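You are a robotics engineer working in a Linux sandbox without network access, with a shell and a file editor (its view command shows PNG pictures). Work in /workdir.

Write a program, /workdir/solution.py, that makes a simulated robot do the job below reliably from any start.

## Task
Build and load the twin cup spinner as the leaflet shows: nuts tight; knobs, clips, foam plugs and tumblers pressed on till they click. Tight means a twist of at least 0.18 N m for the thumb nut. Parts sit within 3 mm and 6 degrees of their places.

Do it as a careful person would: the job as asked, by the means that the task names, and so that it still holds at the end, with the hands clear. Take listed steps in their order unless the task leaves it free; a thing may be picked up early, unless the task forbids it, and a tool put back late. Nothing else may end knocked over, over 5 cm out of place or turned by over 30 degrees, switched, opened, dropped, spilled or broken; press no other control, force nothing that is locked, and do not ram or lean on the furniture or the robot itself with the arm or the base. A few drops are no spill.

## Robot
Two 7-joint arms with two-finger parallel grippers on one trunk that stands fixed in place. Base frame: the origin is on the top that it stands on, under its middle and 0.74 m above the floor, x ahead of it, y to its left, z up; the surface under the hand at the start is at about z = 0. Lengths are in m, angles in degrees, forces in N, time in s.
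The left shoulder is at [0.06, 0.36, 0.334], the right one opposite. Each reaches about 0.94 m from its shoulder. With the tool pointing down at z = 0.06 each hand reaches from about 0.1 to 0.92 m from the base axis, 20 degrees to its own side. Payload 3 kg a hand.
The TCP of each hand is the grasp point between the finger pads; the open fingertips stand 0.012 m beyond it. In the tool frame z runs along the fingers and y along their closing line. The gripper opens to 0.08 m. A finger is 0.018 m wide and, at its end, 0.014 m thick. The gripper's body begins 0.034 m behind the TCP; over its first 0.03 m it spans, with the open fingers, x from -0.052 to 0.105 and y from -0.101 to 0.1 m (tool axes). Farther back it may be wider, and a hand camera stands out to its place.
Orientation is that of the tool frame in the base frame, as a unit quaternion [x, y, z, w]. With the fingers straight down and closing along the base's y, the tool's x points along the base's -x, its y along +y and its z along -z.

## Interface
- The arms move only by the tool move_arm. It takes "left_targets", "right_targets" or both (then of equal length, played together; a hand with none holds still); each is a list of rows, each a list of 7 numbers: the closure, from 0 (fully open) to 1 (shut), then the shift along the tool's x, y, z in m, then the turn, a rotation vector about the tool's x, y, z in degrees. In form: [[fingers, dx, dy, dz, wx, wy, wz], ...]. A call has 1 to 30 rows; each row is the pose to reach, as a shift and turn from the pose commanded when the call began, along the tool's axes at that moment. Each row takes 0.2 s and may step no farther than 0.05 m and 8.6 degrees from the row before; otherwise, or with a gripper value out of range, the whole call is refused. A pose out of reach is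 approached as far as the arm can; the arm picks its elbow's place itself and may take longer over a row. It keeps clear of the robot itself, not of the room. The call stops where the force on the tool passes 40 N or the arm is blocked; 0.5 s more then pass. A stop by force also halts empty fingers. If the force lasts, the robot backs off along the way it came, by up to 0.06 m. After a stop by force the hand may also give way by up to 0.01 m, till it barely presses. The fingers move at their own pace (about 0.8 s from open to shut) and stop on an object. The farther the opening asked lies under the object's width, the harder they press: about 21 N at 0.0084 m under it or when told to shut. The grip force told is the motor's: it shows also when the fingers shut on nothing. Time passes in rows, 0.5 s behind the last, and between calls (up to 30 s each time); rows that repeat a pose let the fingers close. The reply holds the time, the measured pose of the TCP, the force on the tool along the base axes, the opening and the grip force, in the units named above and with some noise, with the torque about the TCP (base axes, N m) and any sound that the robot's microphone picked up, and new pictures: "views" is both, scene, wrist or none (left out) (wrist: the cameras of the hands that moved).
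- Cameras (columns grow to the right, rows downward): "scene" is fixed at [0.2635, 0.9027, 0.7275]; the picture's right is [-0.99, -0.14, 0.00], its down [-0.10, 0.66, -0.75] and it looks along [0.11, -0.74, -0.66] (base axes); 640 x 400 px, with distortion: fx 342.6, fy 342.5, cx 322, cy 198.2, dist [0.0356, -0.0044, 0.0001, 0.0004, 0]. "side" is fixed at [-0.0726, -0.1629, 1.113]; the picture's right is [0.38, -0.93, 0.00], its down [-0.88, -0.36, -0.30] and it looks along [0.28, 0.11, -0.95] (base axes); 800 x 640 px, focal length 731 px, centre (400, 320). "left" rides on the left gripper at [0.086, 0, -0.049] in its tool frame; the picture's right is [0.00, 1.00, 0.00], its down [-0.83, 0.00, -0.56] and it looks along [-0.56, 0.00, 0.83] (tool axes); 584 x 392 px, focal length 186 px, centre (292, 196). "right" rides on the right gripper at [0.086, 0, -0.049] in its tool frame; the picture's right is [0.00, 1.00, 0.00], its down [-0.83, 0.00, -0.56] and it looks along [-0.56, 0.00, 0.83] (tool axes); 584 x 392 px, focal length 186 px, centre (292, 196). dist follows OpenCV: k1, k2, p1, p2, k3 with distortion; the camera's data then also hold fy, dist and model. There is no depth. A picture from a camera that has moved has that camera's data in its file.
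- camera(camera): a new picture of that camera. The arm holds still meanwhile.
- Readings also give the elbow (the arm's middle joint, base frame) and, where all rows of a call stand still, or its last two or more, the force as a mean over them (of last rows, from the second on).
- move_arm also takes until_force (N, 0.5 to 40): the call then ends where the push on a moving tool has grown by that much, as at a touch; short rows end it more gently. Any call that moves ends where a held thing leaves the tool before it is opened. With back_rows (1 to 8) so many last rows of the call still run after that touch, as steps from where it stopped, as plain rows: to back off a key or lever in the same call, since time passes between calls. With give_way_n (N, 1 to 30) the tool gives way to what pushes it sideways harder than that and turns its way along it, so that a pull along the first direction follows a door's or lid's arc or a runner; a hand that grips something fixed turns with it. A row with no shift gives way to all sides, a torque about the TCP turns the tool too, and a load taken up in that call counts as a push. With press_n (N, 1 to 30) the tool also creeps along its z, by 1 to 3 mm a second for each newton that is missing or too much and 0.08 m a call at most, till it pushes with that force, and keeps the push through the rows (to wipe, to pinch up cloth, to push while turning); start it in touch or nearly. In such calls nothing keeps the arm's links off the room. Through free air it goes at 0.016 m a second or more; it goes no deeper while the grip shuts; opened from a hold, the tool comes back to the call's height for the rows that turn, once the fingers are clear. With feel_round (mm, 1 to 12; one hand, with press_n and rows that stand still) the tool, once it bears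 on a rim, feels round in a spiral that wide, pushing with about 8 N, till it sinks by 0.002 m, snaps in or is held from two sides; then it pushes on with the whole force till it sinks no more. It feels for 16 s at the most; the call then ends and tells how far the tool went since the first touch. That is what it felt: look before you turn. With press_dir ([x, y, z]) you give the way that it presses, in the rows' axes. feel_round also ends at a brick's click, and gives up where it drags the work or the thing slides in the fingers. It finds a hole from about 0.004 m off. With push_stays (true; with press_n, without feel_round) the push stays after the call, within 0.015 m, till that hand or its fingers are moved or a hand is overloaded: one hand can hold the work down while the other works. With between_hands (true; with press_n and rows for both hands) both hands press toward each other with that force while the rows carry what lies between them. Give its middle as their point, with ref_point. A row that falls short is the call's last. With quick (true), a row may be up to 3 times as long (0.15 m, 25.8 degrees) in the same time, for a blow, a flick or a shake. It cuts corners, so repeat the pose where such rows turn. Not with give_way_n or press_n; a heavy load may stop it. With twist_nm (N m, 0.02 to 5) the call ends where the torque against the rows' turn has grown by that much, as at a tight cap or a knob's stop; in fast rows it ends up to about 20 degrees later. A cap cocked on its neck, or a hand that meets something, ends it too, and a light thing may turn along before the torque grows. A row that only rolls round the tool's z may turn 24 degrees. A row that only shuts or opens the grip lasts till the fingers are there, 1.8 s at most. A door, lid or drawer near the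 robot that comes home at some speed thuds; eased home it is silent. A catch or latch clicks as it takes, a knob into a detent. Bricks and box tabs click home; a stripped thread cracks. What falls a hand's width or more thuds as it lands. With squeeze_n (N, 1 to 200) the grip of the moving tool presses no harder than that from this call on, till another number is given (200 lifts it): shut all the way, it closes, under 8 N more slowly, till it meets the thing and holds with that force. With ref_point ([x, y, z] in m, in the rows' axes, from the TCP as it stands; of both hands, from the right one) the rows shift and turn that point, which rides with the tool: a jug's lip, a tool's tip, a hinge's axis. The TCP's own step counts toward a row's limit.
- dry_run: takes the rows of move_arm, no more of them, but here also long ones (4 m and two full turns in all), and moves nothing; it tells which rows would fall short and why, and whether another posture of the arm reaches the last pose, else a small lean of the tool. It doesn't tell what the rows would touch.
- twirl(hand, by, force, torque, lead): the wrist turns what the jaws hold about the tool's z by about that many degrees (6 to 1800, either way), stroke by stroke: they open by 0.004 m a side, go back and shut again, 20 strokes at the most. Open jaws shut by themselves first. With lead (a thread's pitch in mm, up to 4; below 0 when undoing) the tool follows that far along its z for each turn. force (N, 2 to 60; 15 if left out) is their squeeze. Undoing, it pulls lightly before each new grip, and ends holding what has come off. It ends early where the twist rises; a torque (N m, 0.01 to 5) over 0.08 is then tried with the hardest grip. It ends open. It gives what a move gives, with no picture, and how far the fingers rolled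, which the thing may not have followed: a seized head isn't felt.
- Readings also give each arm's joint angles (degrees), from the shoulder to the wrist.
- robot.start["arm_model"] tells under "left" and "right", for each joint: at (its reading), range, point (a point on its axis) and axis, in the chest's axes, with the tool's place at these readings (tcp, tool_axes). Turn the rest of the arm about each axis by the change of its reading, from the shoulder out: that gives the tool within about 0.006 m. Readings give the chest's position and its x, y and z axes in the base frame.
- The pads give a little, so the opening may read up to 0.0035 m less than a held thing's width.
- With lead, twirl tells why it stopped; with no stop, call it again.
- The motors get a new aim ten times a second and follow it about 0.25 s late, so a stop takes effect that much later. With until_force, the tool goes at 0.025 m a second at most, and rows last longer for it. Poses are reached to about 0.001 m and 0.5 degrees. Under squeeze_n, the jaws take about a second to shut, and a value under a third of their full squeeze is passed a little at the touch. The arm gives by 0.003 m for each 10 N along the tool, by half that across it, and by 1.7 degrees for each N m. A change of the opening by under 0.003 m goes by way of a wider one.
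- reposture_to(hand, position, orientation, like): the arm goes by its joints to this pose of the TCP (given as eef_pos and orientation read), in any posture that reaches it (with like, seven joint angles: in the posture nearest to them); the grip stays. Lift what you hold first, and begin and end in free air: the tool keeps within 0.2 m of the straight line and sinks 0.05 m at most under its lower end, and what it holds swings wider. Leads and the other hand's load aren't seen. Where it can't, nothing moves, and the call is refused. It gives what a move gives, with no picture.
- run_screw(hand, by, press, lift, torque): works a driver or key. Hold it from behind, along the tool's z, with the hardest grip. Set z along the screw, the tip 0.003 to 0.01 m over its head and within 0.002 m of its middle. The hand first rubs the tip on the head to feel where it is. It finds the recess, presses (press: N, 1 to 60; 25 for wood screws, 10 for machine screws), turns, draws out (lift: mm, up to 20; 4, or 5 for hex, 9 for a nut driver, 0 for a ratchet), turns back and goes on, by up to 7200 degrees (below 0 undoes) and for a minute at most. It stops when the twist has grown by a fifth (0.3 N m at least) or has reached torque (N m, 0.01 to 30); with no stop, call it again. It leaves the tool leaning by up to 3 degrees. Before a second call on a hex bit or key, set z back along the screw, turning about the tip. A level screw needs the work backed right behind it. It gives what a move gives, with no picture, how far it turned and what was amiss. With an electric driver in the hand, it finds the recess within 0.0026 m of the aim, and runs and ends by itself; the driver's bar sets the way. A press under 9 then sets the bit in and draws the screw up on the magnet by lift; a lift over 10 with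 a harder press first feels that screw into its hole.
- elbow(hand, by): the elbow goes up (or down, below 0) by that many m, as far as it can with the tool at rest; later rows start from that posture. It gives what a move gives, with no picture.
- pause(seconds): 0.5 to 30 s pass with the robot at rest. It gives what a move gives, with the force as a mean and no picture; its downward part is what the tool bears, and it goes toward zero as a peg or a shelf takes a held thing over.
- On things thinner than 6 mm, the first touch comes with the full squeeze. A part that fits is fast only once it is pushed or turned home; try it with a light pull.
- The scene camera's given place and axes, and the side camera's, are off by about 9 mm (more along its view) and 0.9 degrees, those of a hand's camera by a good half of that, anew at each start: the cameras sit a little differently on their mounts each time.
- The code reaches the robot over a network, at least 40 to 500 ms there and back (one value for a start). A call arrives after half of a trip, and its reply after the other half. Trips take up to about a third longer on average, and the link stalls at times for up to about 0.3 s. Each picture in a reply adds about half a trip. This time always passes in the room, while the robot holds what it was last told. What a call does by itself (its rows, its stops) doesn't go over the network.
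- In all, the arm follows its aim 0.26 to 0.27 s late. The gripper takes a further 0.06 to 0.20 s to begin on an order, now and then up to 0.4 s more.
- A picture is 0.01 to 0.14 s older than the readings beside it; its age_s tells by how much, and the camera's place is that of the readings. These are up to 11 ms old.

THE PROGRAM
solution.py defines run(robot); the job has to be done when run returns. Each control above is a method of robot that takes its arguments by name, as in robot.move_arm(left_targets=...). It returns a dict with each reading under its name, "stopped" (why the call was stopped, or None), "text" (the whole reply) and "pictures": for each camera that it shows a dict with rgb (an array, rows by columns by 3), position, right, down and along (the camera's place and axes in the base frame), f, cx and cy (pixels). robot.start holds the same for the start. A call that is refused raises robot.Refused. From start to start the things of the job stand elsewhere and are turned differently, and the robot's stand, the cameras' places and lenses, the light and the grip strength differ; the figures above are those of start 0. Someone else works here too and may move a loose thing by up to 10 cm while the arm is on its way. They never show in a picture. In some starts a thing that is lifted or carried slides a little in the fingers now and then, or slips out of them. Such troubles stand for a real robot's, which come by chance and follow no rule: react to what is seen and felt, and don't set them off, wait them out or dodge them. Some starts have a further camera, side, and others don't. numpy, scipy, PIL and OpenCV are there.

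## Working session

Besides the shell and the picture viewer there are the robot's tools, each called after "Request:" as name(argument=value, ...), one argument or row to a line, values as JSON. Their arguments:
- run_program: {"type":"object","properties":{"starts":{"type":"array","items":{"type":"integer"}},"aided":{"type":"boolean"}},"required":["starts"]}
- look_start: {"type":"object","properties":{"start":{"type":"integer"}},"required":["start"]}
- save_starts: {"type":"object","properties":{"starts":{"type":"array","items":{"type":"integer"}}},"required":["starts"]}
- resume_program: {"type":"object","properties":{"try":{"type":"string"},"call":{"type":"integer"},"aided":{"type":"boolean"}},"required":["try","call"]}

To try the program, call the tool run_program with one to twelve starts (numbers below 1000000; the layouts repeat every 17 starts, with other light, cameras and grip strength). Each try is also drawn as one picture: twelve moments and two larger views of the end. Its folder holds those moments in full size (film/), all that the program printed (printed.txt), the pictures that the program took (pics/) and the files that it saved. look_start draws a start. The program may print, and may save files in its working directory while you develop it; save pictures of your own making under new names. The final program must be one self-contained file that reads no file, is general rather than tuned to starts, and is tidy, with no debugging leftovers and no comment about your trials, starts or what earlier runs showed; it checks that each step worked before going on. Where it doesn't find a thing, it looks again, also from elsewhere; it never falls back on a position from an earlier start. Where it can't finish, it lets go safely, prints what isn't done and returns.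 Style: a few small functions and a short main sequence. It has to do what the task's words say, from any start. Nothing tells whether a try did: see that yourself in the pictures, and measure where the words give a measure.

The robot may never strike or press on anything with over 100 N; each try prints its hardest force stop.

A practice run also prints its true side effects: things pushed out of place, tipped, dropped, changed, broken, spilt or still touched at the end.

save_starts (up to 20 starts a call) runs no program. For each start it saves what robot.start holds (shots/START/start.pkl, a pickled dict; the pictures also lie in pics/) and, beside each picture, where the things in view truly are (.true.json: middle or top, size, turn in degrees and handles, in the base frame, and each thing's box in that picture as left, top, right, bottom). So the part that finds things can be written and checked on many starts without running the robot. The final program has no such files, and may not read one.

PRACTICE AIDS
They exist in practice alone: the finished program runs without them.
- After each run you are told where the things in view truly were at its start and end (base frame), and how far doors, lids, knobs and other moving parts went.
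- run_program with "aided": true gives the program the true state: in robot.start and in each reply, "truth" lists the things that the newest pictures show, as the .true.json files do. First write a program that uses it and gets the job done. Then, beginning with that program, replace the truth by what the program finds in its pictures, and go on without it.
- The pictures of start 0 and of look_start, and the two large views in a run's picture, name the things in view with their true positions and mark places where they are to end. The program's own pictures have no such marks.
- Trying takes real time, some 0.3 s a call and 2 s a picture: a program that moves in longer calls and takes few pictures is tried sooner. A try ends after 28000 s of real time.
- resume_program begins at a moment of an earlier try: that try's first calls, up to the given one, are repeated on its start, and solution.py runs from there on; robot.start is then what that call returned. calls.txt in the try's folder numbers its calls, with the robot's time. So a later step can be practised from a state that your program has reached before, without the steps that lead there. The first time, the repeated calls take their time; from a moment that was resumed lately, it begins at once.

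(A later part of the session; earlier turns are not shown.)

```bash
cd /workdir; cat src/50_vision.py src/60_plan.py
```

```text
# ---------------------------------------------------------------- seeing

ON_BENCH = (8, 8, 0, 0, 0, 8)  # how far a fit may shift and turn a thing


COLOURS = {  # tests on the tints of red and blue and on the lightness
    'gold': lambda r, b, light: (r > 0.02) & (b < -0.09) & (r < 0.03 - b),
    'red': lambda r, b, light: (r > 0.4) & (b < 0.22 * r) & (b > -0.5 * r),
    'pink': lambda r, b, light: (r > 0.25) & (b > 0.22 * r),
    'green': lambda r, b, light: (r < -0.15) & (b < -0.1),
    'blue': lambda r, b, light: (b - r > 0.09) & (r < 0) & (b > 0),
    'black': lambda r, b, light: (light < -0.5) & (np.hypot(r, b) < 0.16),
    'white': lambda r, b, light: (light > -0.9) & (np.hypot(r, b) < 0.08),
}


def grain(tones):
    """Per pixel, how plainly an edge passes, with twice its normal's angle as the phase."""
    smooth = cv2.GaussianBlur(tones, (0, 0), 0.7)
    dx, dy = (cv2.Sobel(smooth, -1, k, 1 - k, scale=1 / 8) for k in (1, 0))
    xx, xy, yy = (cv2.GaussianBlur(a @ np.ones(3, np.float32), (0, 0), 0.8) for a in (dx * dx, dx * dy, dy * dy))
    return (xx - yy + 2j * xy) / (xx + yy + 0.05)


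def facing(normals):
    """What to multiply the grain by, so that edges with these normals count as one."""
    return (normals[..., 0] - 1j * normals[..., 1]) ** 2


class Picture:
    """A hand camera's picture and where the hand was."""

    def __init__(self, arm, shot):
        self.arm, self.gap, self.rgb, self.focal = arm, arm.gap, shot['rgb'], shot['f']
        self.middle = np.array([shot['cx'], shot['cy']]) - 0.5
        self.tool = axes_pose(np.zeros(3), unit(np.array(shot['right'])), unit(np.array(shot['along']))) @ inv(CAMERA)
        self.tool[:3, 3] = arm.pose[:3, 3]
        half = arm.gap / 2
        fingers = [Solid(12, y, z) for thick, z in ((18, (-12, 14)), (33, (-36, -8)))
                   for y in mirrored((half - 1.5, half + thick))]
        self.hand = Thing('hand', Shape(Solid(25, 105, (-100, -32)), *fingers), self.tool)

    @property
    def camera(self):
        return self.tool @ self.arm.mount

    @cached_property
    def tones(self):
        return np.sqrt(self.rgb.astype(np.float32) + 4)

    @cached_property
    def grain(self):
        return grain(self.tones)

    @cached_property
    def clear(self):
        """Per pixel, whether the view goes past the hand."""
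        rows, columns = np.mgrid[2:self.rgb.shape[0]:4, 2:self.rgb.shape[1]:4]
        rays = np.c_[(np.c_[columns.ravel(), rows.ravel()] - self.middle) / self.focal, np.ones(rows.size)]
        seen = self.shows(apply(self.camera, 300 * rays)).reshape(rows.shape)
        return cv2.resize(seen.astype(np.float32), self.rgb.shape[1::-1])

    @cached_property
    def tints(self):
        """Per pixel, the logarithms of red and of blue against green, and of the lightness, all against the bench."""
        red, green, blue = np.log(cv2.GaussianBlur(self.rgb.astype(np.float32), (0, 0), 0.8) + 8).transpose(2, 0, 1)
        tints = np.dstack([red - green, blue - green, (red + green + blue) / 3])
        upper = tints[:300:4, ::4].reshape(-1, 3)
        return tints - np.median(upper[norm(upper[:, :2], axis=1) < 0.25], 0)

    def project(self, points):
        local = apply(inv(self.camera), points)
        return self.focal * local[..., :2] / np.maximum(local[..., 2:], 1) + self.middle

    def sample(self, field, pixels):
        columns, rows = np.moveaxis(np.rint(pixels).astype(int), -1, 0)
        return field[rows.clip(0, field.shape[0] - 1), columns.clip(0, field.shape[1] - 1)]

    def shows(self, points, hiders=()):
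        """Which points lie in the picture, with neither the hand nor these things in front."""
        pixels, eye = self.project(points), self.camera[:3, 3]
        seen = ((pixels > 4) & (pixels < np.array(self.rgb.shape[1::-1]) - 5)).all(1)
        rays = unit(points - eye)
        for thing in (self.hand, *hiders):
            to_local, offset = inv(thing.pose), thing.centre - eye
            near = seen & (offset @ offset - (rays @ offset) ** 2 < norm(thing.shape.size / 2) ** 2)
            if near.any():
                seen[near] = ~thing.shape.hides(apply(to_local, points[near]), apply(to_local, eye)[0])
        return seen

    def outline(self, shape, place, hiders=()):
        """The visible edge points of a shape at a place, with their pixels and normals in the picture."""
        points, tangents = shape.edges(apply(inv(place), self.camera[:3, 3])[0])
        points, tangents = apply(place, points), tangents @ place[:3, :3].T
        seen = self.shows(points, hiders)
        return self.trace(points[seen], tangents[seen])

    def pads(self):
        """The same for the sharp edges of the dark pads on the hand's own fingers."""
        points = np.array([(9, y, 8.95) for y in np.arange(1.5, 8, 0.5)] + [(9, 9.35, z) for z in np.arange(-4.5, 8)])
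        points, tangents = points + self.gap / 2 * Y, np.where(points[:, 2:] > 8, Y, Z)
        return self.trace(apply(self.tool, np.vstack([points, points * (1, -1, 1)])),
                          np.vstack([tangents, tangents]) @ self.tool[:3, :3].T)

    def trace(self, points, tangents):
        pixels = self.project(points)
        return points, pixels, unit(self.project(points + tangents) - pixels)[:, ::-1] * (1, -1)

    def edge_offsets(self, pixels, normals, reach):
        """How far along each normal the likeliest edge lies, and how plain it is (0 to 1)."""
        steps = np.arange(-reach - 2, reach + 2.1, 0.5)
        line = pixels[:, None] + steps[:, None] * normals[:, None]
        beside = (normals[:, ::-1] * (1, -1))[:, None]
        profile = sum(cv2.remap(self.tones, (line + k * beside).astype(np.float32), None, cv2.INTER_CUBIC,
                                borderMode=cv2.BORDER_REPLICATE) for k in (-1, 0, 1)) / 3
        slope = norm(cv2.filter2D(profile, -1, np.array([[-0.1, -0.3, -0.35, 0, 0.35, 0.3, 0.1]])), axis=2)
        before, here, after = slope[:, 3:-5], slope[:, 4:-4], slope[:, 5:-3]
        merit = np.where((here >= before) & (here > after), np.minimum(here, 2), 0)
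        best = np.arange(len(merit)), (merit * np.exp(-1.4 * (steps[4:-4] / reach) ** 2)).argmax(1)
        fine = (before - after)[best] / 4 / np.minimum((before - 2 * here + after)[best], -1e-6)
        return steps[4:-4][best[1]] + fine.clip(-0.5, 0.5), ((merit[best] - 0.1) / 0.5).clip(0, 1)


def fit(thing, pictures, play=ON_BENCH, hiders=(), reaches=(5, 3, 2, 1.5), axes=np.eye(3), calibrate=()):
    """Moves a thing with its riders, and the mounts of the listed arms' cameras, till its edges match the pictures.

    Returns the share of its edges that is found there."""
    play = np.r_[play, [5, 5, 5, 0.6, 0.6, 0.6] * len(calibrate)]
    total, found = np.zeros(len(play)), 0.0
    for reach in reaches:
        rows, offsets, weights, centre = [], [], [], thing.centre
        for picture, piece in itertools.product(pictures, [thing] + thing.riders + [None] * bool(calibrate and reach < 6)):
            points, pixels, normals = picture.pads() if piece is None else picture.outline(
                piece.shape, piece.pose, [hider for hider in hiders if hider is not piece])
            if len(points) < 8:
                continue
            camera = picture.camera
            local = apply(inv(camera), points)
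            pull = np.c_[normals, -(normals * local[:, :2]).sum(1) / local[:, 2]] * picture.focal / local[:, 2:]
            world = pull @ camera[:3, :3].T * (piece is not None)
            mount = -np.c_[pull, np.radians(np.cross(local, pull))]
            rows.append(np.hstack([world @ axes, np.radians(np.cross(points - centre, world)) @ axes]
                                  + [mount * (arm is picture.arm) for arm in calibrate]) * play)
            offset, weight = picture.edge_offsets(pixels, normals, reach)
            offsets.append(offset), weights.append(weight)
        if not rows:
            return 0.0
        rows, offsets, weights = map(np.concatenate, (rows, offsets, weights))
        step = np.zeros(len(play))
        for _ in range(8):
            trust = weights / (1 + ((offsets - rows @ step) * 4 / reach) ** 2)
            step = np.linalg.solve(rows.T * trust @ rows + np.eye(len(play)), rows.T @ (trust * offsets) - total)
        total += step
        found = np.mean(weights * np.exp(-(offsets - rows @ step) ** 2))
        shift, turn, *mounts = (step * play).reshape(-1, 3)
        thing.pose = pose(axes @ shift) @ turn_about(centre, axes @ turn) @ thing.pose
        for k, arm in enumerate(calibrate):
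            arm.mount = arm.mount @ pose(*mounts[2 * k:2 * k + 2])
    return found


def likeness(thing, pictures, hiders=()):
    """How well a thing's edges and colours match the pictures (0 to 1); None if they show too little of it."""
    edges, colours = [], []
    for picture in pictures:
        points, pixels, normals = picture.outline(thing.shape, thing.pose, hiders)
        edges.append((picture.sample(picture.grain, pixels) * facing(normals)).real)
        for colour, points in thing.shape.patches:
            points = points[~thing.shape.hides(points, apply(inv(thing.pose), picture.camera[:3, 3])[0])]
            points = apply(thing.pose, points)
            tints = picture.sample(picture.tints, picture.project(points[picture.shows(points, hiders)]))
            colours.append((colour, COLOURS[colour](*tints.T)))
    shares = [np.concatenate([hits for c, hits in colours if c == colour]) for colour in {c for c, _ in colours}]
    edges = np.concatenate(edges)
    if len(edges) < 25 or not any(map(len, shares)):
        return None
    return edges.mean() * min(1.0, *(hits.mean() / 0.55 for hits in shares if len(hits)))


class Overhead:
    """Pictures of a patch of the bench, merged into views from straight above for any height."""

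    def __init__(self, pictures, low, high, step=3.0):
        self.pictures, self.step, self.layers = pictures, step, {}
        self.grid = np.stack(np.meshgrid(*(np.arange(a, b, step) for a, b in zip(low, high)), 0), -1)[:, :, 0]

    def layer(self, height, colour=None):
        """The share of the pictures that show this colour at this height, or else the grain there."""
        if (height, colour) not in self.layers:
            points, total, weights = self.grid + height * Z, 0, 1e-3
            for picture in self.pictures:
                pixels = picture.project(points).astype(np.float32)
                weight = cv2.remap(picture.clear, pixels, None, cv2.INTER_LINEAR)
                weight *= (300 / norm(points - picture.camera[:3, 3], axis=-1)) ** 2
                view = cv2.remap(picture.tints if colour else picture.tones, pixels, None, cv2.INTER_LINEAR)
                total = total + weight * (COLOURS[colour](*view.transpose(2, 0, 1)) if colour else grain(view))
                weights = weights + weight
            self.layers[height, colour] = (total / (weights + 0.15)).astype(np.float32 if colour else np.complex64)
        return self.layers[height, colour]

    def gather(self, points, cells, colour=None):
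        """The layers' values at these points (rows) round each cell (columns)."""
        offsets = np.rint(points[:, :2] / self.step).astype(int) @ (1, self.grid.shape[1])
        return np.array([self.layer(height, colour).take(cells + offset, mode='clip')
                         for height, offset in zip(np.rint(points[:, 2] / 5) * 5, offsets)])

    def places(self, shape, rest, span, count):
        """The poses in which a shape, resting so and turned by up to the span, best matches from above."""
        points, tangents = shape.edges(apply(inv(rest), 3000 * Z)[0])
        up, tangents = rest[2, :3], tangents @ rest[:3, :3].T
        top = np.flatnonzero((abs(tangents[:, 2]) < 0.5) & (shape.distance(points + 2.5 * up) > 0.05))
        top = top[::len(top) // 90 + 1]
        points, normals = apply(rest, points[top]), np.cross(tangents[top], Z)
        colour, patch = min(shape.patches, key=lambda entry: entry[0] in ('white', 'black'))
        patch = apply(rest, patch[:14])
        reach = int(norm(points[:, :2], axis=1).max() / self.step) + 1
        busy = cv2.blur(abs(self.layer(np.rint(points[:, 2].max() / 5) * 5)), (2 * reach, 2 * reach))
        cells, found = np.flatnonzero(busy > 0.04), []
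        for yaw in np.arange(0, span + 0.1, np.degrees(3 * self.step / norm(shape.size[:2]))):
            turn = pose(turn=yaw * Z)
            score = self.gather(apply(turn, patch), cells, colour).mean(0)
            near, score = cells[score > 0.3], score[score > 0.3].clip(max=0.6)
            score *= (facing(apply(turn, normals)) @ self.gather(apply(turn, points), near)).real / len(points)
            found += [(score[k], near[k], turn) for k in np.argsort(-score)[:60] if score[k] > 0.04]
        places, probes = [], shape.skin[::len(shape.skin) // 40 + 1]
        for score, cell, turn in sorted(found, key=lambda entry: -entry[0])[:600]:
            place = turn @ rest
            place[:3, 3] += self.grid.reshape(-1, 3)[cell]
            if len(places) < count and all(shape.distance(apply(inv(p) @ place, probes)).max() > 8 for p in places):
                places.append(place)
        return places


def overlap(thing, others):
    points = np.vstack([thing.shape.skin[::3], [solid.centre for solid in thing.shape.solids]])
    return clearance(apply(thing.pose, points)[None], others)[0] < -3 or any(
        norm(thing.centre - other.centre) < 15 for other in others)


def search(shape, view, known, count=1, rests=(np.eye(4),), span=360, least=0.25):
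    """The best matches of a shape that stand clear of the known things and of each other."""
    matches = []
    for rest in rests:
        for place in view.places(shape, rest, span, 2 * count + 4):
            thing = Thing('match', shape, place)
            if not overlap(thing, known):
                fit(thing, view.pictures, hiders=known, reaches=(1.3 * view.step, 3, 2))
                matches.append((likeness(thing, view.pictures, known) or 0, thing))
    found = []
    for score, thing in sorted(matches, key=lambda match: -match[0]):
        thing.score = score
        if score > least and len(found) < count and not overlap(thing, known + found):
            found.append(thing)
    return found


# ---------------------------------------------------------------- planning a move

SET_DOWN = 8 * Z


class Way:
    """Tool poses from free air down to a part or its place, the posture to start in, and the fingers' opening."""

    def __init__(self, site, k, arm, cost, posture):
        self.part, self.grasp, self.path, self.gap = site.part, site.holds[site.groups[k]], site.paths[k], site.gaps[k]
        self.arm, self.cost, self.posture, self.entry = arm, cost, posture, site.entry
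        self.place = site.seats[k] @ inv(self.grasp.tool)


def lifts(cell, tools, part, lowest):
    """How far to rise from these poses so that hand and load pass over whatever stands near."""
    near = [thing for thing in cell.parts if thing.pose is not None and thing is not part
            and norm((thing.centre - tools[:, :3, 3].mean(0))[:2]) < 260]
    ceiling = max([apply(thing.pose, thing.shape.corners)[:, 2].max() for thing in near] + [20]) + 25
    return np.maximum(ceiling - np.minimum(apply(tools, hand_points(40)[::12])[..., 2].min(1), lowest), 55)


def hand_costs(cell, paths, gaps, part):
    """What it costs to bring the hand along each path, for want of room; infinite if there is too little."""
    flat = [thing for thing in cell.obstacles(part) if thing.name in ('bench', 'plate')]
    others = [thing for thing in cell.obstacles(part) if thing not in flat]
    costs = np.full(len(paths), np.inf)
    for gap in set(gaps):
        live = np.flatnonzero((gaps == gap) & (paths[:, -1, 2, 2] < 0.05) & (abs(paths[:, -1, 2, 1]) < 0.5))
        for stride, steps in ((9, [-1]), (1, [-1]), (2, range(1, paths.shape[1] - 1))):
            for chunk in np.array_split(live, len(live) * len(steps) // (60 * stride) + 1) if len(live) else ():
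                points = apply(paths[chunk][:, steps], hand_points(gap)[::stride]).reshape(len(chunk), -1, 3)
                room = clearance(points, others)
                cost = np.where((room > 1.5) & (clearance(points, flat) > 1.5), 4 * np.maximum(10 - room, 0), np.inf)
                costs[chunk] = cost if stride == 9 else np.maximum(costs[chunk], cost)
            live = live[np.isfinite(costs[live])]
    return costs


def usable_grasps(part, holds=None):
    """Of these grasps, or of those that suit how the part lies, the ones that touch it with the pads alone."""
    return [grasp for grasp in holds or (part.toppled and part.kind.spares) or part.kind.grasps
            if part.shape.distance(apply(grasp.tool, hand_points(grasp.width + 5))).min() > 1.8]


def rocked(seat, grasp, part):
    """The tool's pose for letting go of a part; if it is low and the hand would lie too flat, it is left to rock down."""
    lean = np.degrees(np.arctan2(-seat[2, 0], -seat[2, 2]))
    if -48 < lean < 21 or apply(seat @ inv(grasp.tool), part.shape.corners)[:, 2].max() > 45:
        return seat
    tipped = turn_about(seat[:3, 3] * (1, 1, 0), np.clip(lean - np.clip(lean, -48, 21), -19, 19) * seat[:3, 1]) @ seat
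    heights = apply(np.array([seat, tipped]) @ inv(grasp.tool), part.shape.skin)[..., 2].min(1)
    return raised(tipped, heights[0] - heights[1])


class Site:
    """The paths by which a hand gets at a part in some pose: down, then against the entry, then round by a sweep."""

    def __init__(self, cell, part, holds, place, entry=0 * Z, sweep=0):
        seats = (place @ part.kind.turns @ np.array([grasp.tool for grasp in holds])[:, None]).reshape(-1, 4, 4)
        self.part, self.holds, self.seats, self.entry, self.known = part, holds, seats, entry, {}
        self.groups = np.repeat(np.arange(len(holds)), len(part.kind.turns))
        if entry is SET_DOWN:
            seats = np.array([rocked(seat, holds[k], part) for seat, k in zip(seats, self.groups)])
        entries = pose(entry) @ seats
        heights = lifts(cell, entries, part, apply(pose(entry) @ place, part.shape.skin)[:, 2].min())
        stops = [raised(entries, height) for height in (heights, (heights + 22) / 2, 22, 0)]
        stops += [pose(entry / 2) @ seats, seats] if entry.any() else []
        stops += [turn_about(place[:3, 3], -turn * Z) @ seats for turn in np.linspace(0, sweep, 5)[1:] if sweep]
        self.paths, self.gaps = np.stack(stops, 1), np.array([grasp.width + 7.0 for grasp in holds])[self.groups]
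        self.costs = hand_costs(cell, self.paths, self.gaps, part)
        if not entry.any():
            roomy = np.flatnonzero(np.isfinite(self.costs))
            roomy = roomy[hand_costs(cell, self.paths[roomy], self.gaps[roomy] + 9, part) < self.costs[roomy] + 12]
            self.gaps[roomy] += 9
            self.costs[roomy] -= 12
        self.costs += np.array([grasp.cost / 2 for grasp in holds])[self.groups]
        self.open = set(self.groups[np.isfinite(self.costs)])

    def ways(self, arm, wanted=None):
        """An arm's ways along the open paths, with any grasp or with the wanted ones."""
        key = (arm, *sorted(wanted or self.open))
            live = np.flatnonzero(np.isfinite(self.costs) & np.isin(self.groups, key[1:]))
            paths, costs = self.paths[live], self.costs[live]
            for tool in arm.failures:
                apart = (inv(tool) @ paths[:, 3] - np.eye(4))[:, :3] / (0.6, 0.6, 0.6, 30)
                costs += 70 * np.exp(-(apart ** 2).sum((1, 2)))
            costs, postures, which = arm.ways(paths, costs, self.groups[live])
            self.known[key] = [Way(self, k, arm, cost, posture) for k, cost, posture in zip(live[which], costs, postures)]

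    def best_way(self, arms):
        ways = [way for arm in arms for way in self.ways(arm)]
        return min(ways, key=lambda way: way.cost + distance_in_joints(way.posture, way.arm.posture), default=None)


def plan_move(cell, source, target):
    """The cheapest move from one site to another by either arm: its cost and its two ways, which may be None."""
    best, shared = (np.inf, None, None), source.open & target.open
    for arm in sorted(cell.arms, key=lambda arm: abs(norm((target.paths[0, -1, :3, 3] - arm.points[1])[:2]) - 480)):
        takes = source.ways(arm, shared) if shared and best[0] > 80 else []
        puts = target.ways(arm, {source.holds.index(way.grasp) for way in takes}) if takes else []
        if puts:
            first, last = (np.array([way.posture for way in ways]) for ways in (takes, puts))
            costs = np.array([[a.cost + b.cost if a.grasp is b.grasp else np.inf for b in puts] for a in takes])
            costs += distance_in_joints(first[:, None], last) + 0.3 * distance_in_joints(first, arm.posture)[:, None]
            i, j = np.unravel_index(costs.argmin(), costs.shape)
            best = min(best, (costs[i, j], takes[i], puts[j]), key=lambda move: move[0])
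    return best


def bench_places(cell, part, near, rest):
    """Poses in which a part could rest so on a free spot of the bench, first those near a point."""
    spots = np.array(list(itertools.product(range(180, 620, 30), range(-900, 700, 30), [0.0])))
    others, outline = [thing for thing in cell.obstacles(part) if thing.name != 'bench'], apply(rest, part.shape.corners)
    room = clearance(spots[:, None] + 3 * Z, others, norm(np.ptp(outline, axis=0)[:2]) / 2)
    cramped = np.maximum(330 - cdist(spots, [arm.points[1] * (1, 1, 0) for arm in cell.arms]).min(1), 0)
    taken = []
    for spot in spots[room > 12][np.argsort((norm(spots - near, axis=1) - 8 * room + 3 * cramped)[room > 12])]:
        if len(taken) < 8 and all(norm(spot - other) > 110 for other in taken):
            taken.append(spot)
    return [pose(spot, yaw * Z) @ pose(-outline.mean(0) * (1, 1, 0)) @ rest for spot in taken
            for yaw in range(0, 360 // (part.kind.folds if abs(rest[2, 2]) > 0.9 else 1), 45)]


def rim_places(cell, part, near):
    """Poses in which a collar arm lies on the bench with its shank on the plate's rim, where it rolls onto a flat."""
    places = [cell.plate.pose @ axes_pose(point * (1, 1, 0), np.cross(tangent, Z), Z) @ pose(turn=yaw * Z)
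              @ pose((74, 0, 14.75), -1.4 * Y) for point, tangent in zip(*PLATE.solids[0].outline(20))
              for yaw in (0, -30, 30)]
    points, taken = apply(np.array(places), part.shape.skin), []
    room = clearance(points, [thing for thing in cell.standing(part) if thing is not cell.plate])
    room[clearance(points + 3 * Z, [cell.plate]) < 2.5] = 0
    for k in np.argsort(norm(points.mean(1) - near, axis=1) - 8 * room):
        if room[k] > 6 and all(abs(points[k] - points[other]).max() > 50 for other in taken):
            taken.append(k)
    return [places[k] for k in taken]


def free_places(cell, part, near):
    """For each way of putting a part aside, the best first, its poses at the free places."""
    if isinstance(part.kind, ArmKind):
        return [rim_places(cell, part, near), bench_places(cell, part, near, part.kind.rests[0])]
    return [bench_places(cell, part, near, rest) for rest in part.kind.rests]


def awry(cell, part, place):
    """By how many quarter turns a part must be righted; one for a collar arm that may have rolled."""
    if not isinstance(part.kind, ArmKind):
        return int(place[2, 2] < 0.85) + int(place[2, 2] < -0.4)
    shank, collar = apply(inv(cell.plate.pose) @ place, np.array([(-81, 0, 0), (14.5, 0, 0)]))
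    on_rack = abs(shank[2] - RACK_HEIGHT) < 4 and abs(collar[2] - RACK_HEIGHT) < 4
    return int(not on_rack and not (abs(PLATE.distance(shank) - 6) < 0.7 and abs(collar[2] - 15) < 1))


def holds_for(part, holds, place):
    """Those grasps in which the hand stays above the bench when it puts the part down so."""
    return [grasp for grasp in holds if any(
        apply(rocked(place @ turn @ grasp.tool, grasp, part), hand_points(grasp.width + 7))[:, 2].min() > 1.5
        for turn in part.kind.turns[::(part.kind.folds + 1) // 2])]


def set_asides(cell, part, holds, lie, accept):
    """Moves that take a part from where it lies to such free places as are acceptable."""
    source = Site(cell, part, holds, lie)
    holds = [holds[k] for k in source.open] if source.best_way(cell.arms) else []
    for places in free_places(cell, part, lie[:3, 3]) if holds else ():
        places = [place for place in places if accept(place)]
        fitting = places and holds_for(part, holds, places[0])
        source = fitting and Site(cell, part, fitting, lie)
        for place in places if source and source.best_way(cell.arms) else ():
            yield plan_move(cell, source, Site(cell, part, fitting, place, SET_DOWN))


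def cheapest(moves, enough):
    """The cheapest of some moves; the search ends early, and the longer it lasts the less it asks."""
    best = (np.inf, None, None)
    for count, move in enumerate(moves):
        best = min(best, move, key=lambda move: move[0])
        if best[0] < enough + 15 * count:
            break
    return best


def rightings(cell, part, holds, lie):
    """Moves that put a part that lies awry down in a better way."""
    return set_asides(cell, part, holds, lie, lambda place: awry(cell, part, place) < awry(cell, part, lie))


def shiftings(cell, part, holds):
    """Moves that take a part that lies awry to a free place where it can be righted."""
    for move in set_asides(cell, part, holds, part.pose, lambda place: awry(cell, part, place)):
        if move[1] and cheapest(itertools.islice(rightings(cell, part, holds, move[2].place), 20), 500)[1]:
            yield move


def relays(cell, source, target, direct):
    """First moves to free places from where a part gets to its place, if that may beat the direct move."""
    part, ideal = source.part, target.best_way(cell.arms)
    worthwhile = ideal and (not direct[1] or direct[2].cost > ideal.cost + 50) and source.best_way(cell.arms)
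    for place in free_places(cell, part, (part.centre + target.seats[0, :3, 3]) / 2)[0] if worthwhile else ():
        relay = Site(cell, part, source.holds, place)
        later = plan_move(cell, relay, target)[0] if source.open & relay.open else np.inf
        if later < direct[0]:
            cost, first, second = plan_move(cell, source, Site(cell, part, source.holds, place, SET_DOWN))
            yield later + 0.3 * cost, first, second


def removals(cell, part, point):
    """Moves that take a loose part away from a point."""
    return set_asides(cell, part, usable_grasps(part), part.pose, lambda place: norm(place[:3, 3] - point) > 200
                      and awry(cell, part, place) <= awry(cell, part, part.pose))


def clearings(cell, source, target):
    """Moves that take a loose neighbour away from a part, or from its place if no hand gets there."""
    point = source.part.centre if target.best_way(cell.arms) else target.seats[:, :3, 3].mean(0)
    loose = [other for other in cell.parts if other.place is None and other is not source.part]
    for other in sorted(loose, key=lambda other: norm(other.centre - point) - other.shape.size[2]):
        if norm(other.centre - point) < 170:
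            yield from removals(cell, other, point)


def plan_strokes(cell, nut, seat):
    """The way to a nut that best combines room for the arm with a wide sweep for the hand, and that sweep."""
    holds = [Grasp(pose(turn=turn * Z) @ grasp.tool, grasp.width, grasp.cost)
             for grasp in usable_grasps(nut) for turn in (0, 7.5)]
    best = (np.inf, None, None)
    for sweep, handicap in ((75, 0), (60, 25), (45, 55), (30, 100), (22, 135), (15, 180)):
        if handicap < best[0]:
            way = Site(cell, nut, holds, seat, NUT_TRAVEL * Z, sweep).best_way(cell.arms)
            best = min(best, (way.cost + handicap, way, sweep), key=lambda entry: entry[0]) if way else best
    if not best[1]:
        raise Trouble('no hand can turn the nut')
    return best[1:]
```

```bash
cd /workdir; cat src/70_survey.py src/90_main.py
```

```text
# ---------------------------------------------------------------- looking round

AROUND = [(0, 0, 270, 0, 0), (-110, 50, 250, -20, 0), (70, -100, 250, 0, -20), (70, 110, 250, 0, 20),
          (-80, -110, 270, 0, 0), (150, 0, 290, 30, 0), (0, 200, 300, 0, 30), (0, -200, 300, 0, -30)]


def look(arm):
    return Picture(arm, arm.cell.robot.camera(camera=arm.name)['pictures'][arm.name])


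def view(arms, eye, target):
    """A picture of a target from this eye, by whichever of the arms gets there best; None if none does."""
    sight = unit(target - eye)
    camera = axes_pose(eye, unit(np.cross(sight, Y + 0.01)), sight)
    tools = np.array([camera @ pose(turn=roll * Z) @ inv(pose(CAMERA[:3, 3], -22 * Y)) for roll in range(0, 360, 20)])
    options = [(arm, *arm.best_posture(tools)) for arm in arms if not arm.load]
    for arm, _, posture, tool in sorted(options, key=lambda o: o[1] + distance_in_joints(o[0].other.posture, o[0].other.home)):
        if posture is not None:
            try:
                arm.go(posture, tool)
                return look(arm)
            except Trouble as trouble:
                print('Looking from elsewhere:', trouble)
    return None


def views(arms, centre, stations, count):
    """So many pictures from stations round a centre, each given by the eye's offset and the target's."""
    pictures = (view(arms, centre + station[:3], centre + (*station[3:], 0)) for station in np.array(stations, float))
    found = list(itertools.islice(filter(None, pictures), count))
    if not found:
        raise Trouble('no camera gets there')
    return found


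def block(name, x, y, top):
    return Thing(name, Shape(Solid(x, y, (0, top))), pose())


def edge_response(pictures, lines, along):
    """How plainly each line (a row of points on the bench) shows as an edge."""
    total, count, points = 0, 20, lines.reshape(-1, 3)
    for picture in pictures:
        seen = picture.shows(points) & (norm(points - picture.camera[:3, 3], axis=1) < 850)
        pixels = picture.project(points)
        response = -(picture.sample(picture.grain, pixels) * facing(unit(picture.project(points + along) - pixels))).real
        total, count = (a + b.reshape(len(lines), -1).sum(1) for a, b in ((total, response * seen), (count, seen)))
    return total / count


def find_walls(cell, pictures):
    """Takes a wall to stand behind the bench's far edge and beside its right one; near by, where no edge shows."""
    middle = cell.plate.pose[:3, 3] * (1, 1, 0)
    for name, outward, along, span, offsets in (('back', X, Y, (220, 700), np.r_[-600:-230:15, 230:600:15]),
                                                ('side', -Y, X, (430, 800), np.r_[-300:330:15])):
        distances = np.arange(*span, 2.0)
        response = edge_response(pictures, middle + distances[:, None, None] * outward + offsets[:, None] * along, along)
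        distance = distances[response.argmax()] if response.max() > 0.15 else span[0]
        cell.room[name] = Thing('wall', WALL, axes_pose(middle + distance * outward, outward, Z))


def find_plate(cell):
    """Looks the bench over from high up and returns the pictures once they show the plate."""
    pictures = []
    for x, y in ((330, 0), (330, 300), (480, -150)):
        for arm, side in zip(cell.arms, (100, -330)):
            pictures += filter(None, [view([arm], np.array([x, y + side, 420.0]), np.array([x + 20, y + side, 0.0]))])
        found = search(PLATE, Overhead(pictures, (0, -900), (800, 700), 6), [], least=0.2) if pictures else []
        if found:
            cell.plate.pose = found[0].pose
            return pictures
    raise Trouble('the plate was not found')


def calibrate(cell, pictures):
    """Finds the cameras' mounts and the plate's pose together, and settles which end of the plate is which."""
    trials = []
    for start in (cell.plate.pose, cell.plate.pose @ pose(turn=180 * Z)):
        cell.plate.pose = start
        for arm in cell.arms:
            arm.mount = CAMERA
        found = fit(cell.plate, pictures, (8, 8, 0, 0, 0, 4), reaches=(10, 7, 5, 3, 2, 1.5, 1.5), calibrate=cell.arms)
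        trials.append((found, cell.plate.pose, [arm.mount for arm in cell.arms]))
    found, cell.plate.pose, mounts = max(trials, key=lambda trial: trial[0])
    for arm, mount in zip(cell.arms, mounts):
        arm.mount = mount
    if found < 0.3:
        raise Trouble('the plate does not match its model')


def find_leaflet(cell, pictures):
    middle, rests = cell.plate.pose[:2, 3], [pose(turn=yaw * Z) @ LEAN for yaw in (-4, 0, 4)]
    found = search(LEAFLET, Overhead(pictures, middle + (0, -300), middle + (400, 300), 5), [cell.plate], 1, rests, 0)
    if not found:
        raise Trouble('the leaflet was not found')
    cell.room['leaflet'] = Thing('leaflet', LEAFLET_STAND, found[0].pose)


def find_parts(cell, overheads):
    """Looks in views from above for the parts that are astray, standing as they come."""
    for name in SEARCH_ORDER:
        kind, wanted = KINDS[name], [part for part in cell.parts if part.astray and part.name == name]
        known, found, span = cell.standing(), [], 0 if kind.folds == ROUND else 360 // kind.folds
        for overhead in overheads if wanted else ():
            found += search(kind.shape, overhead, known + found, len(wanted), kind.rests[:1], span, 0.6 * kind.likeness)
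            if sum(match.score > 0.8 * kind.likeness for match in found) >= len(wanted):
                overheads = sorted(overheads, key=lambda other: other is not overhead)
                break
        for part, match in zip(wanted, sorted(found, key=lambda match: -match.score)):
            part.pose, part.astray = match.pose, False


def scan_sides(cell, shift=0):
    """Views from above of the bench on either side of the plate."""
    overheads = []
    for side in (1, -1):
        centre = np.array([360 + shift, cell.plate.pose[1, 3] + 370 * side, 0])
        stations = np.array([(0, -170, 265, 0, -40), (-20, -20, 335, 0, 0), (-130, 30, 290, -140, 0),
                             (90, 50, 280, 60, 0), (190, -30, 290, 190, 0), (-90, 60, 280, -70, 0)]) * (1, side, 1, 1, side)
        overheads.append(Overhead(views(cell.arms, centre, stations, 5), (40, centre[1] - 290), (740, centre[1] + 290)))
    return overheads


def survey(cell):
    """Finds the plate, the walls, the leaflet and all the parts."""
    cell.room = {'unseen': block('unseen', (100, 2000), 2000, 135), 'leaflet': block('leaflet', (400, 2000), 2000, 280),
                 'back': block('wall', (680, 2000), 2000, 2000), 'side': block('wall', 2000, (-2000, -530), 2000)}
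    cell.choose_homes()
    pictures = find_plate(cell)
    x, y = cell.plate.pose[:2, 3]
    find_walls(cell, pictures)
    pictures += views(cell.arms, np.array([x, y, 0]), [(0, dy, 380, 0, -450) for dy in (-60, 40, -160, 140)], 1)
    find_walls(cell, pictures)
    cell.room['leaflet'] = block('leaflet', (x + 200, 2000), (y - 300, y + 300), 270)
    stations = np.array([(-30, 60, 260, 0, 0), (50, -100, 240, 0, 0), (-80, 200, 240, 0, 50), (0, 280, 260, 0, 60),
                         (-60, -40, 300, 0, 0), (40, 140, 300, 0, 0)])
    close = [picture for arm, side in zip(cell.arms, (1, -1))
             for picture in views([arm], np.array([x, y, 0]), stations * (1, side, 1, 1, side), 3)]
    calibrate(cell, close)
    find_leaflet(cell, close)
    cell.parts = [Part(name) for name, _ in leaflet_steps()]
    for shift in (0, -50):
        overheads = scan_sides(cell, shift)
        pictures += [picture for overhead in overheads for picture in overhead.pictures]
        find_walls(cell, pictures)
        find_parts(cell, overheads + [Overhead(close, (60, y - 200), (740, y + 200))])
        if not any(part.astray for part in cell.parts):
            break
    else:
        raise Trouble('not found: ' + ', '.join(part.name for part in cell.parts if part.astray))
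    first, second = (part.pose for part in cell.parts if 'arm' in part.name)
    cell.room['rack'] = Thing('rack', RACK, pose((second - first)[:3, 3] / 2 - first[2, 3] * Z) @ first)
    del cell.room['unseen']
    cell.choose_homes()


def guesses(part, overhead, known):
    """Poses that a stray part may be near, each with whether it would lie flat on the bench or the plate there."""
    kind, across = part.kind, unit(np.cross(part.pose[:3, np.argmax(part.shape.size)], Z + 0.01 * X))
    for rest, height in itertools.product(kind.rests[:2] if kind.ends_alike else kind.rests, (0, 7)):
        span = 0 if kind.folds == ROUND and abs(rest[2, 2]) > 0.9 else 360
        for place in overhead.places(kind.shape, raised(rest, height), span, 5):
            if not overlap(Thing(part.name, kind.shape, raised(place, 4)), known):
                yield place, True
    for drop, tilt in itertools.product(range(-8, 90, 8), (0, -12, 12, -24, 24)):
        below = raised(turn_about(part.centre, tilt * across) @ part.pose, -drop)
        if apply(below, kind.shape.skin)[:, 2].min() > -5:
            places = overhead.places(kind.shape, pose(-below[:3, 3] * (1, 1, 0)) @ below, 0, 4)
            for place in [below] * (not tilt) + [place for place in places if norm((place - below)[:2, 3]) < 90][:1]:
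                yield place, False


def find_stray(cell, part, overhead):
    """The likeness and the pose of the best match for a part that may lie in any way; plain poses are preferred."""
    known, matches = cell.standing(cell.room['rack']), [(0, None)]
    twins = [other for other in known if other.name == part.name]
    for place, flat in guesses(part, overhead, known):
        thing = Thing(part.name, part.shape, place)
        for play, handicap in ((ON_BENCH, 0), ((8, 8, 8, 0, 0, 8), 0.04), ((4, 4, 4, 8, 8, 4), 0.08))[not flat:]:
            fit(thing, overhead.pictures, play, known, (5, 3, 2))
            score = likeness(thing, overhead.pictures, known) or 0
            if apply(thing.pose, part.shape.skin)[:, 2].min() > -3 and not overlap(thing, twins):
                matches.append((score - handicap, thing.pose))
            if score < 0.25 * part.kind.likeness:
                break
    return max(matches, key=lambda match: match[0])


def find_moved_plate(cell, overhead):
    """The likeness and the pose of the best match for the plate, which is taken not to have turned end for end."""
    for match in search(PLATE, overhead, []):
        half_turn = 180 * Z * (match.pose[:3, 0] @ cell.plate.pose[:3, 0] < 0)
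        match.pose = match.pose @ pose(turn=half_turn)
        return fit(match, overhead.pictures, hiders=cell.plate.riders), match.pose
    return 0, None


def seek(cell, thing):
    """Finds a thing that has been moved or dropped: near where it last was, or else anywhere on the bench."""
    centre, plate = thing.centre * (1, 1, 0), thing is cell.plate
    cell.room['unseen'] = block('unseen', centre[0] + np.array([-200, 200]), centre[1] + np.array([-200, 200]), 135)
    try:
        for wide in (False, True):
            overheads = scan_sides(cell) if wide else [
                Overhead(views(cell.arms, centre, AROUND, 4), centre[:2] - 280, centre[:2] + 280, 6 if plate else 3)]
            score, place = max((find_moved_plate(cell, overhead) if plate else find_stray(cell, thing, overhead)
                                for overhead in overheads), key=lambda match: match[0])
            if score > 0.55 * thing.kind.likeness:
                thing.pose, thing.astray, thing.maybe_reversed = place, False, thing.kind.ends_alike
                return
    finally:
        del cell.room['unseen']
    raise Trouble(f'the {thing.name} is lost')


# ---------------------------------------------------------------- the job

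def plan_pick(cell, loose, goal, entry):
    """Ways to take one of these parts and to bring it to its goal, or else a step nearer to that."""
    ready = [part for part in loose if not awry(cell, part, part.pose)]
    sites = [(Site(cell, part, holds, part.pose), Site(cell, part, holds, goal, entry))
             for part in ready or loose for holds in [usable_grasps(part, part.kind.grasps)]]
    if ready:
        direct = min((plan_move(cell, *pair) for pair in sites), key=lambda move: move[0])
        best = cheapest((move for pair in sites for move in relays(cell, *pair, direct)), 110)
        if direct[0] < np.inf and direct[0] <= best[0]:
            return *direct[1:], True
    else:
        part, holds = loose[0], usable_grasps(loose[0])
        best = cheapest(rightings(cell, part, holds, part.pose), 120)
        best = best if best[1] else cheapest(shiftings(cell, part, holds), 200)
    if best[0] == np.inf:
        best = cheapest((move for pair in sites for move in clearings(cell, *pair)), 150)
    if best[0] == np.inf:
        raise Trouble(f'no hand can bring the {loose[0].name} to its place')
    return *best[1:], False


def plan_put(arm, goal=None, entry=None):
    """A way to bring the load, held as it is, to its goal, or else to a free spot."""
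    cell, part = arm.cell, arm.load
    holds = [Grasp(inv(arm.hold), arm.held_gap + 1, 0)]
    places = ((place, SET_DOWN) for places in free_places(cell, part, arm.pose[:3, 3]) for place in places)
    for place, way_in in itertools.chain([(goal, entry)] if goal is not None else [], places):
        way = Site(cell, part, holds, place, way_in).best_way([arm])
        if way:
            return way, place is goal
    raise Trouble(f'there is nowhere to put the {part.name}')


def recover(cell):
    """Gets the hands back to free air, and notes a load that is gone."""
    for arm in cell.arms:
        if arm.load and arm.still(3) and abs(arm.gap - arm.held_gap) > 4:
            arm.load.pose, arm.load.astray, arm.load = arm.pose @ arm.hold, True, None
        if not arm.load and arm.gap > 2 and arm.read('grasp_force') > 5:
            arm.jaws(arm.gap + 8)
        back_out(arm)


def persist(cell, action, *arguments):
    """Does something, and tries again after a mishap."""
    for attempt in range(TRIES):
        try:
            recover(cell)
            for thing in (cell.plate, *cell.parts):
                if thing.astray:
                    seek(cell, thing)
            return action(cell, *arguments)
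        except Trouble as trouble:
            if attempt == TRIES - 1:
                raise
            print('Trying again:', trouble)
            for arm in cell.arms:
                arm.failures, arm.misses = arm.failures + arm.attempts[-1:], arm.misses + 1
        finally:
            for arm in cell.arms:
                arm.attempts = []


def shortfall(part, goal, entry):
    """How far a part has still to go if it lies on its way into a place; None if it lies otherwise."""
    short = (part.centre - apply(goal, part.shape.centre)[0]) @ unit(entry)
    in_line = any((misfit(part, pose(short * unit(entry)) @ goal @ turn, part.pose) < (4, 11)).all()
                  for turn in part.kind.turns)
    return short if in_line and -4 < short < norm(entry) else None


def fetch(cell, loose, goal, entry):
    """Takes one of these parts, first any that lies on the plate; returns the way on and whether it leads to the goal."""
    loose = [part for part in loose if PLATE.distance(apply(inv(cell.plate.pose), part.centre * (1, 1, 0))) < 5] or loose
    first, way, final = plan_pick(cell, loose, goal, entry)
    take(cell, first)
    return way, final


def install(cell, name, place):
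    """Brings a part of a kind to a place on the plate, if need be by way of the bench, and returns it."""
    for _ in range(TRIES):
        for part in cell.plate.riders:
            if part.name == name and norm((part.place - place)[:3, 3]) < 10:
                return confirm(cell, part)
        goal, entry = cell.plate.pose @ place, cell.plate.pose[:3, :3] @ KINDS[name].entry
        loose = [part for part in cell.parts if part.name == name and part.place is None]
        holder = next((arm for arm in cell.arms if arm.load), None)
        begun = [(part, shortfall(part, goal, entry)) for part in loose if not holder]
        part, short = next((pair for pair in begun if pair[1] is not None), (None, None))
        if part and short < 2.5:
            enter(cell, part, place)
        elif part and (way := Site(cell, part, usable_grasps(part), goal, entry).best_way(cell.arms)):
            push_on(cell, way, short)
        else:
            aim = goal if holder and holder.misses < 2 and holder.load.name == name else None
            way, final = plan_put(holder, aim, entry) if holder else fetch(cell, loose, goal, entry)
            (mount if final else set_down)(cell, way)
    raise Trouble(f'the {name} cannot be turned the right way')


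def free_corners(cell):
    """Takes away the small parts that the motors, once they stand, would shut in."""
    motors = {k: Thing('motor', MOTOR, cell.plate.pose @ place) for k, (_, place) in enumerate(leaflet_steps()[:2])}
    for part in cell.parts:
        if part.name != 'motor' and clearance(part.centre[None, None], motors.values(), 60)[0] < FAR:
            room, cell.room = cell.room, {**cell.room, **motors}
            way, cell.room = Site(cell, part, usable_grasps(part), part.pose).best_way(cell.arms), room
            _, first, second = cheapest(removals(cell, part, motors[0].centre) if not way or way.cost > 90 else (), 150)
            if first:
                take(cell, first)
                set_down(cell, second)


def withdraw(cell):
    """Sets down what a hand still holds, and takes both hands clear."""
    for arm in cell.arms:
        if arm.load:
            set_down(cell, plan_put(arm)[0])
    for arm in cell.arms:
        arm.park()


def run(robot):
    cell, steps = Cell(robot), leaflet_steps()
    try:
        survey(cell)
        persist(cell, make_room, cell.plate.pose)
        persist(cell, free_corners)
        while steps:
            part = persist(cell, install, *steps[0])
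            if part.name == 'nut':
                persist(cell, tighten, part)
            del steps[0]
        print('The spinner is built and loaded.')
    except Trouble as trouble:
        print(f'Stopped: {trouble}. Not done:', ', '.join(name for name, _ in steps))
    try:
        recover(cell)
        withdraw(cell)
    except Trouble as trouble:
        print('The hands are not clear:', trouble)
```

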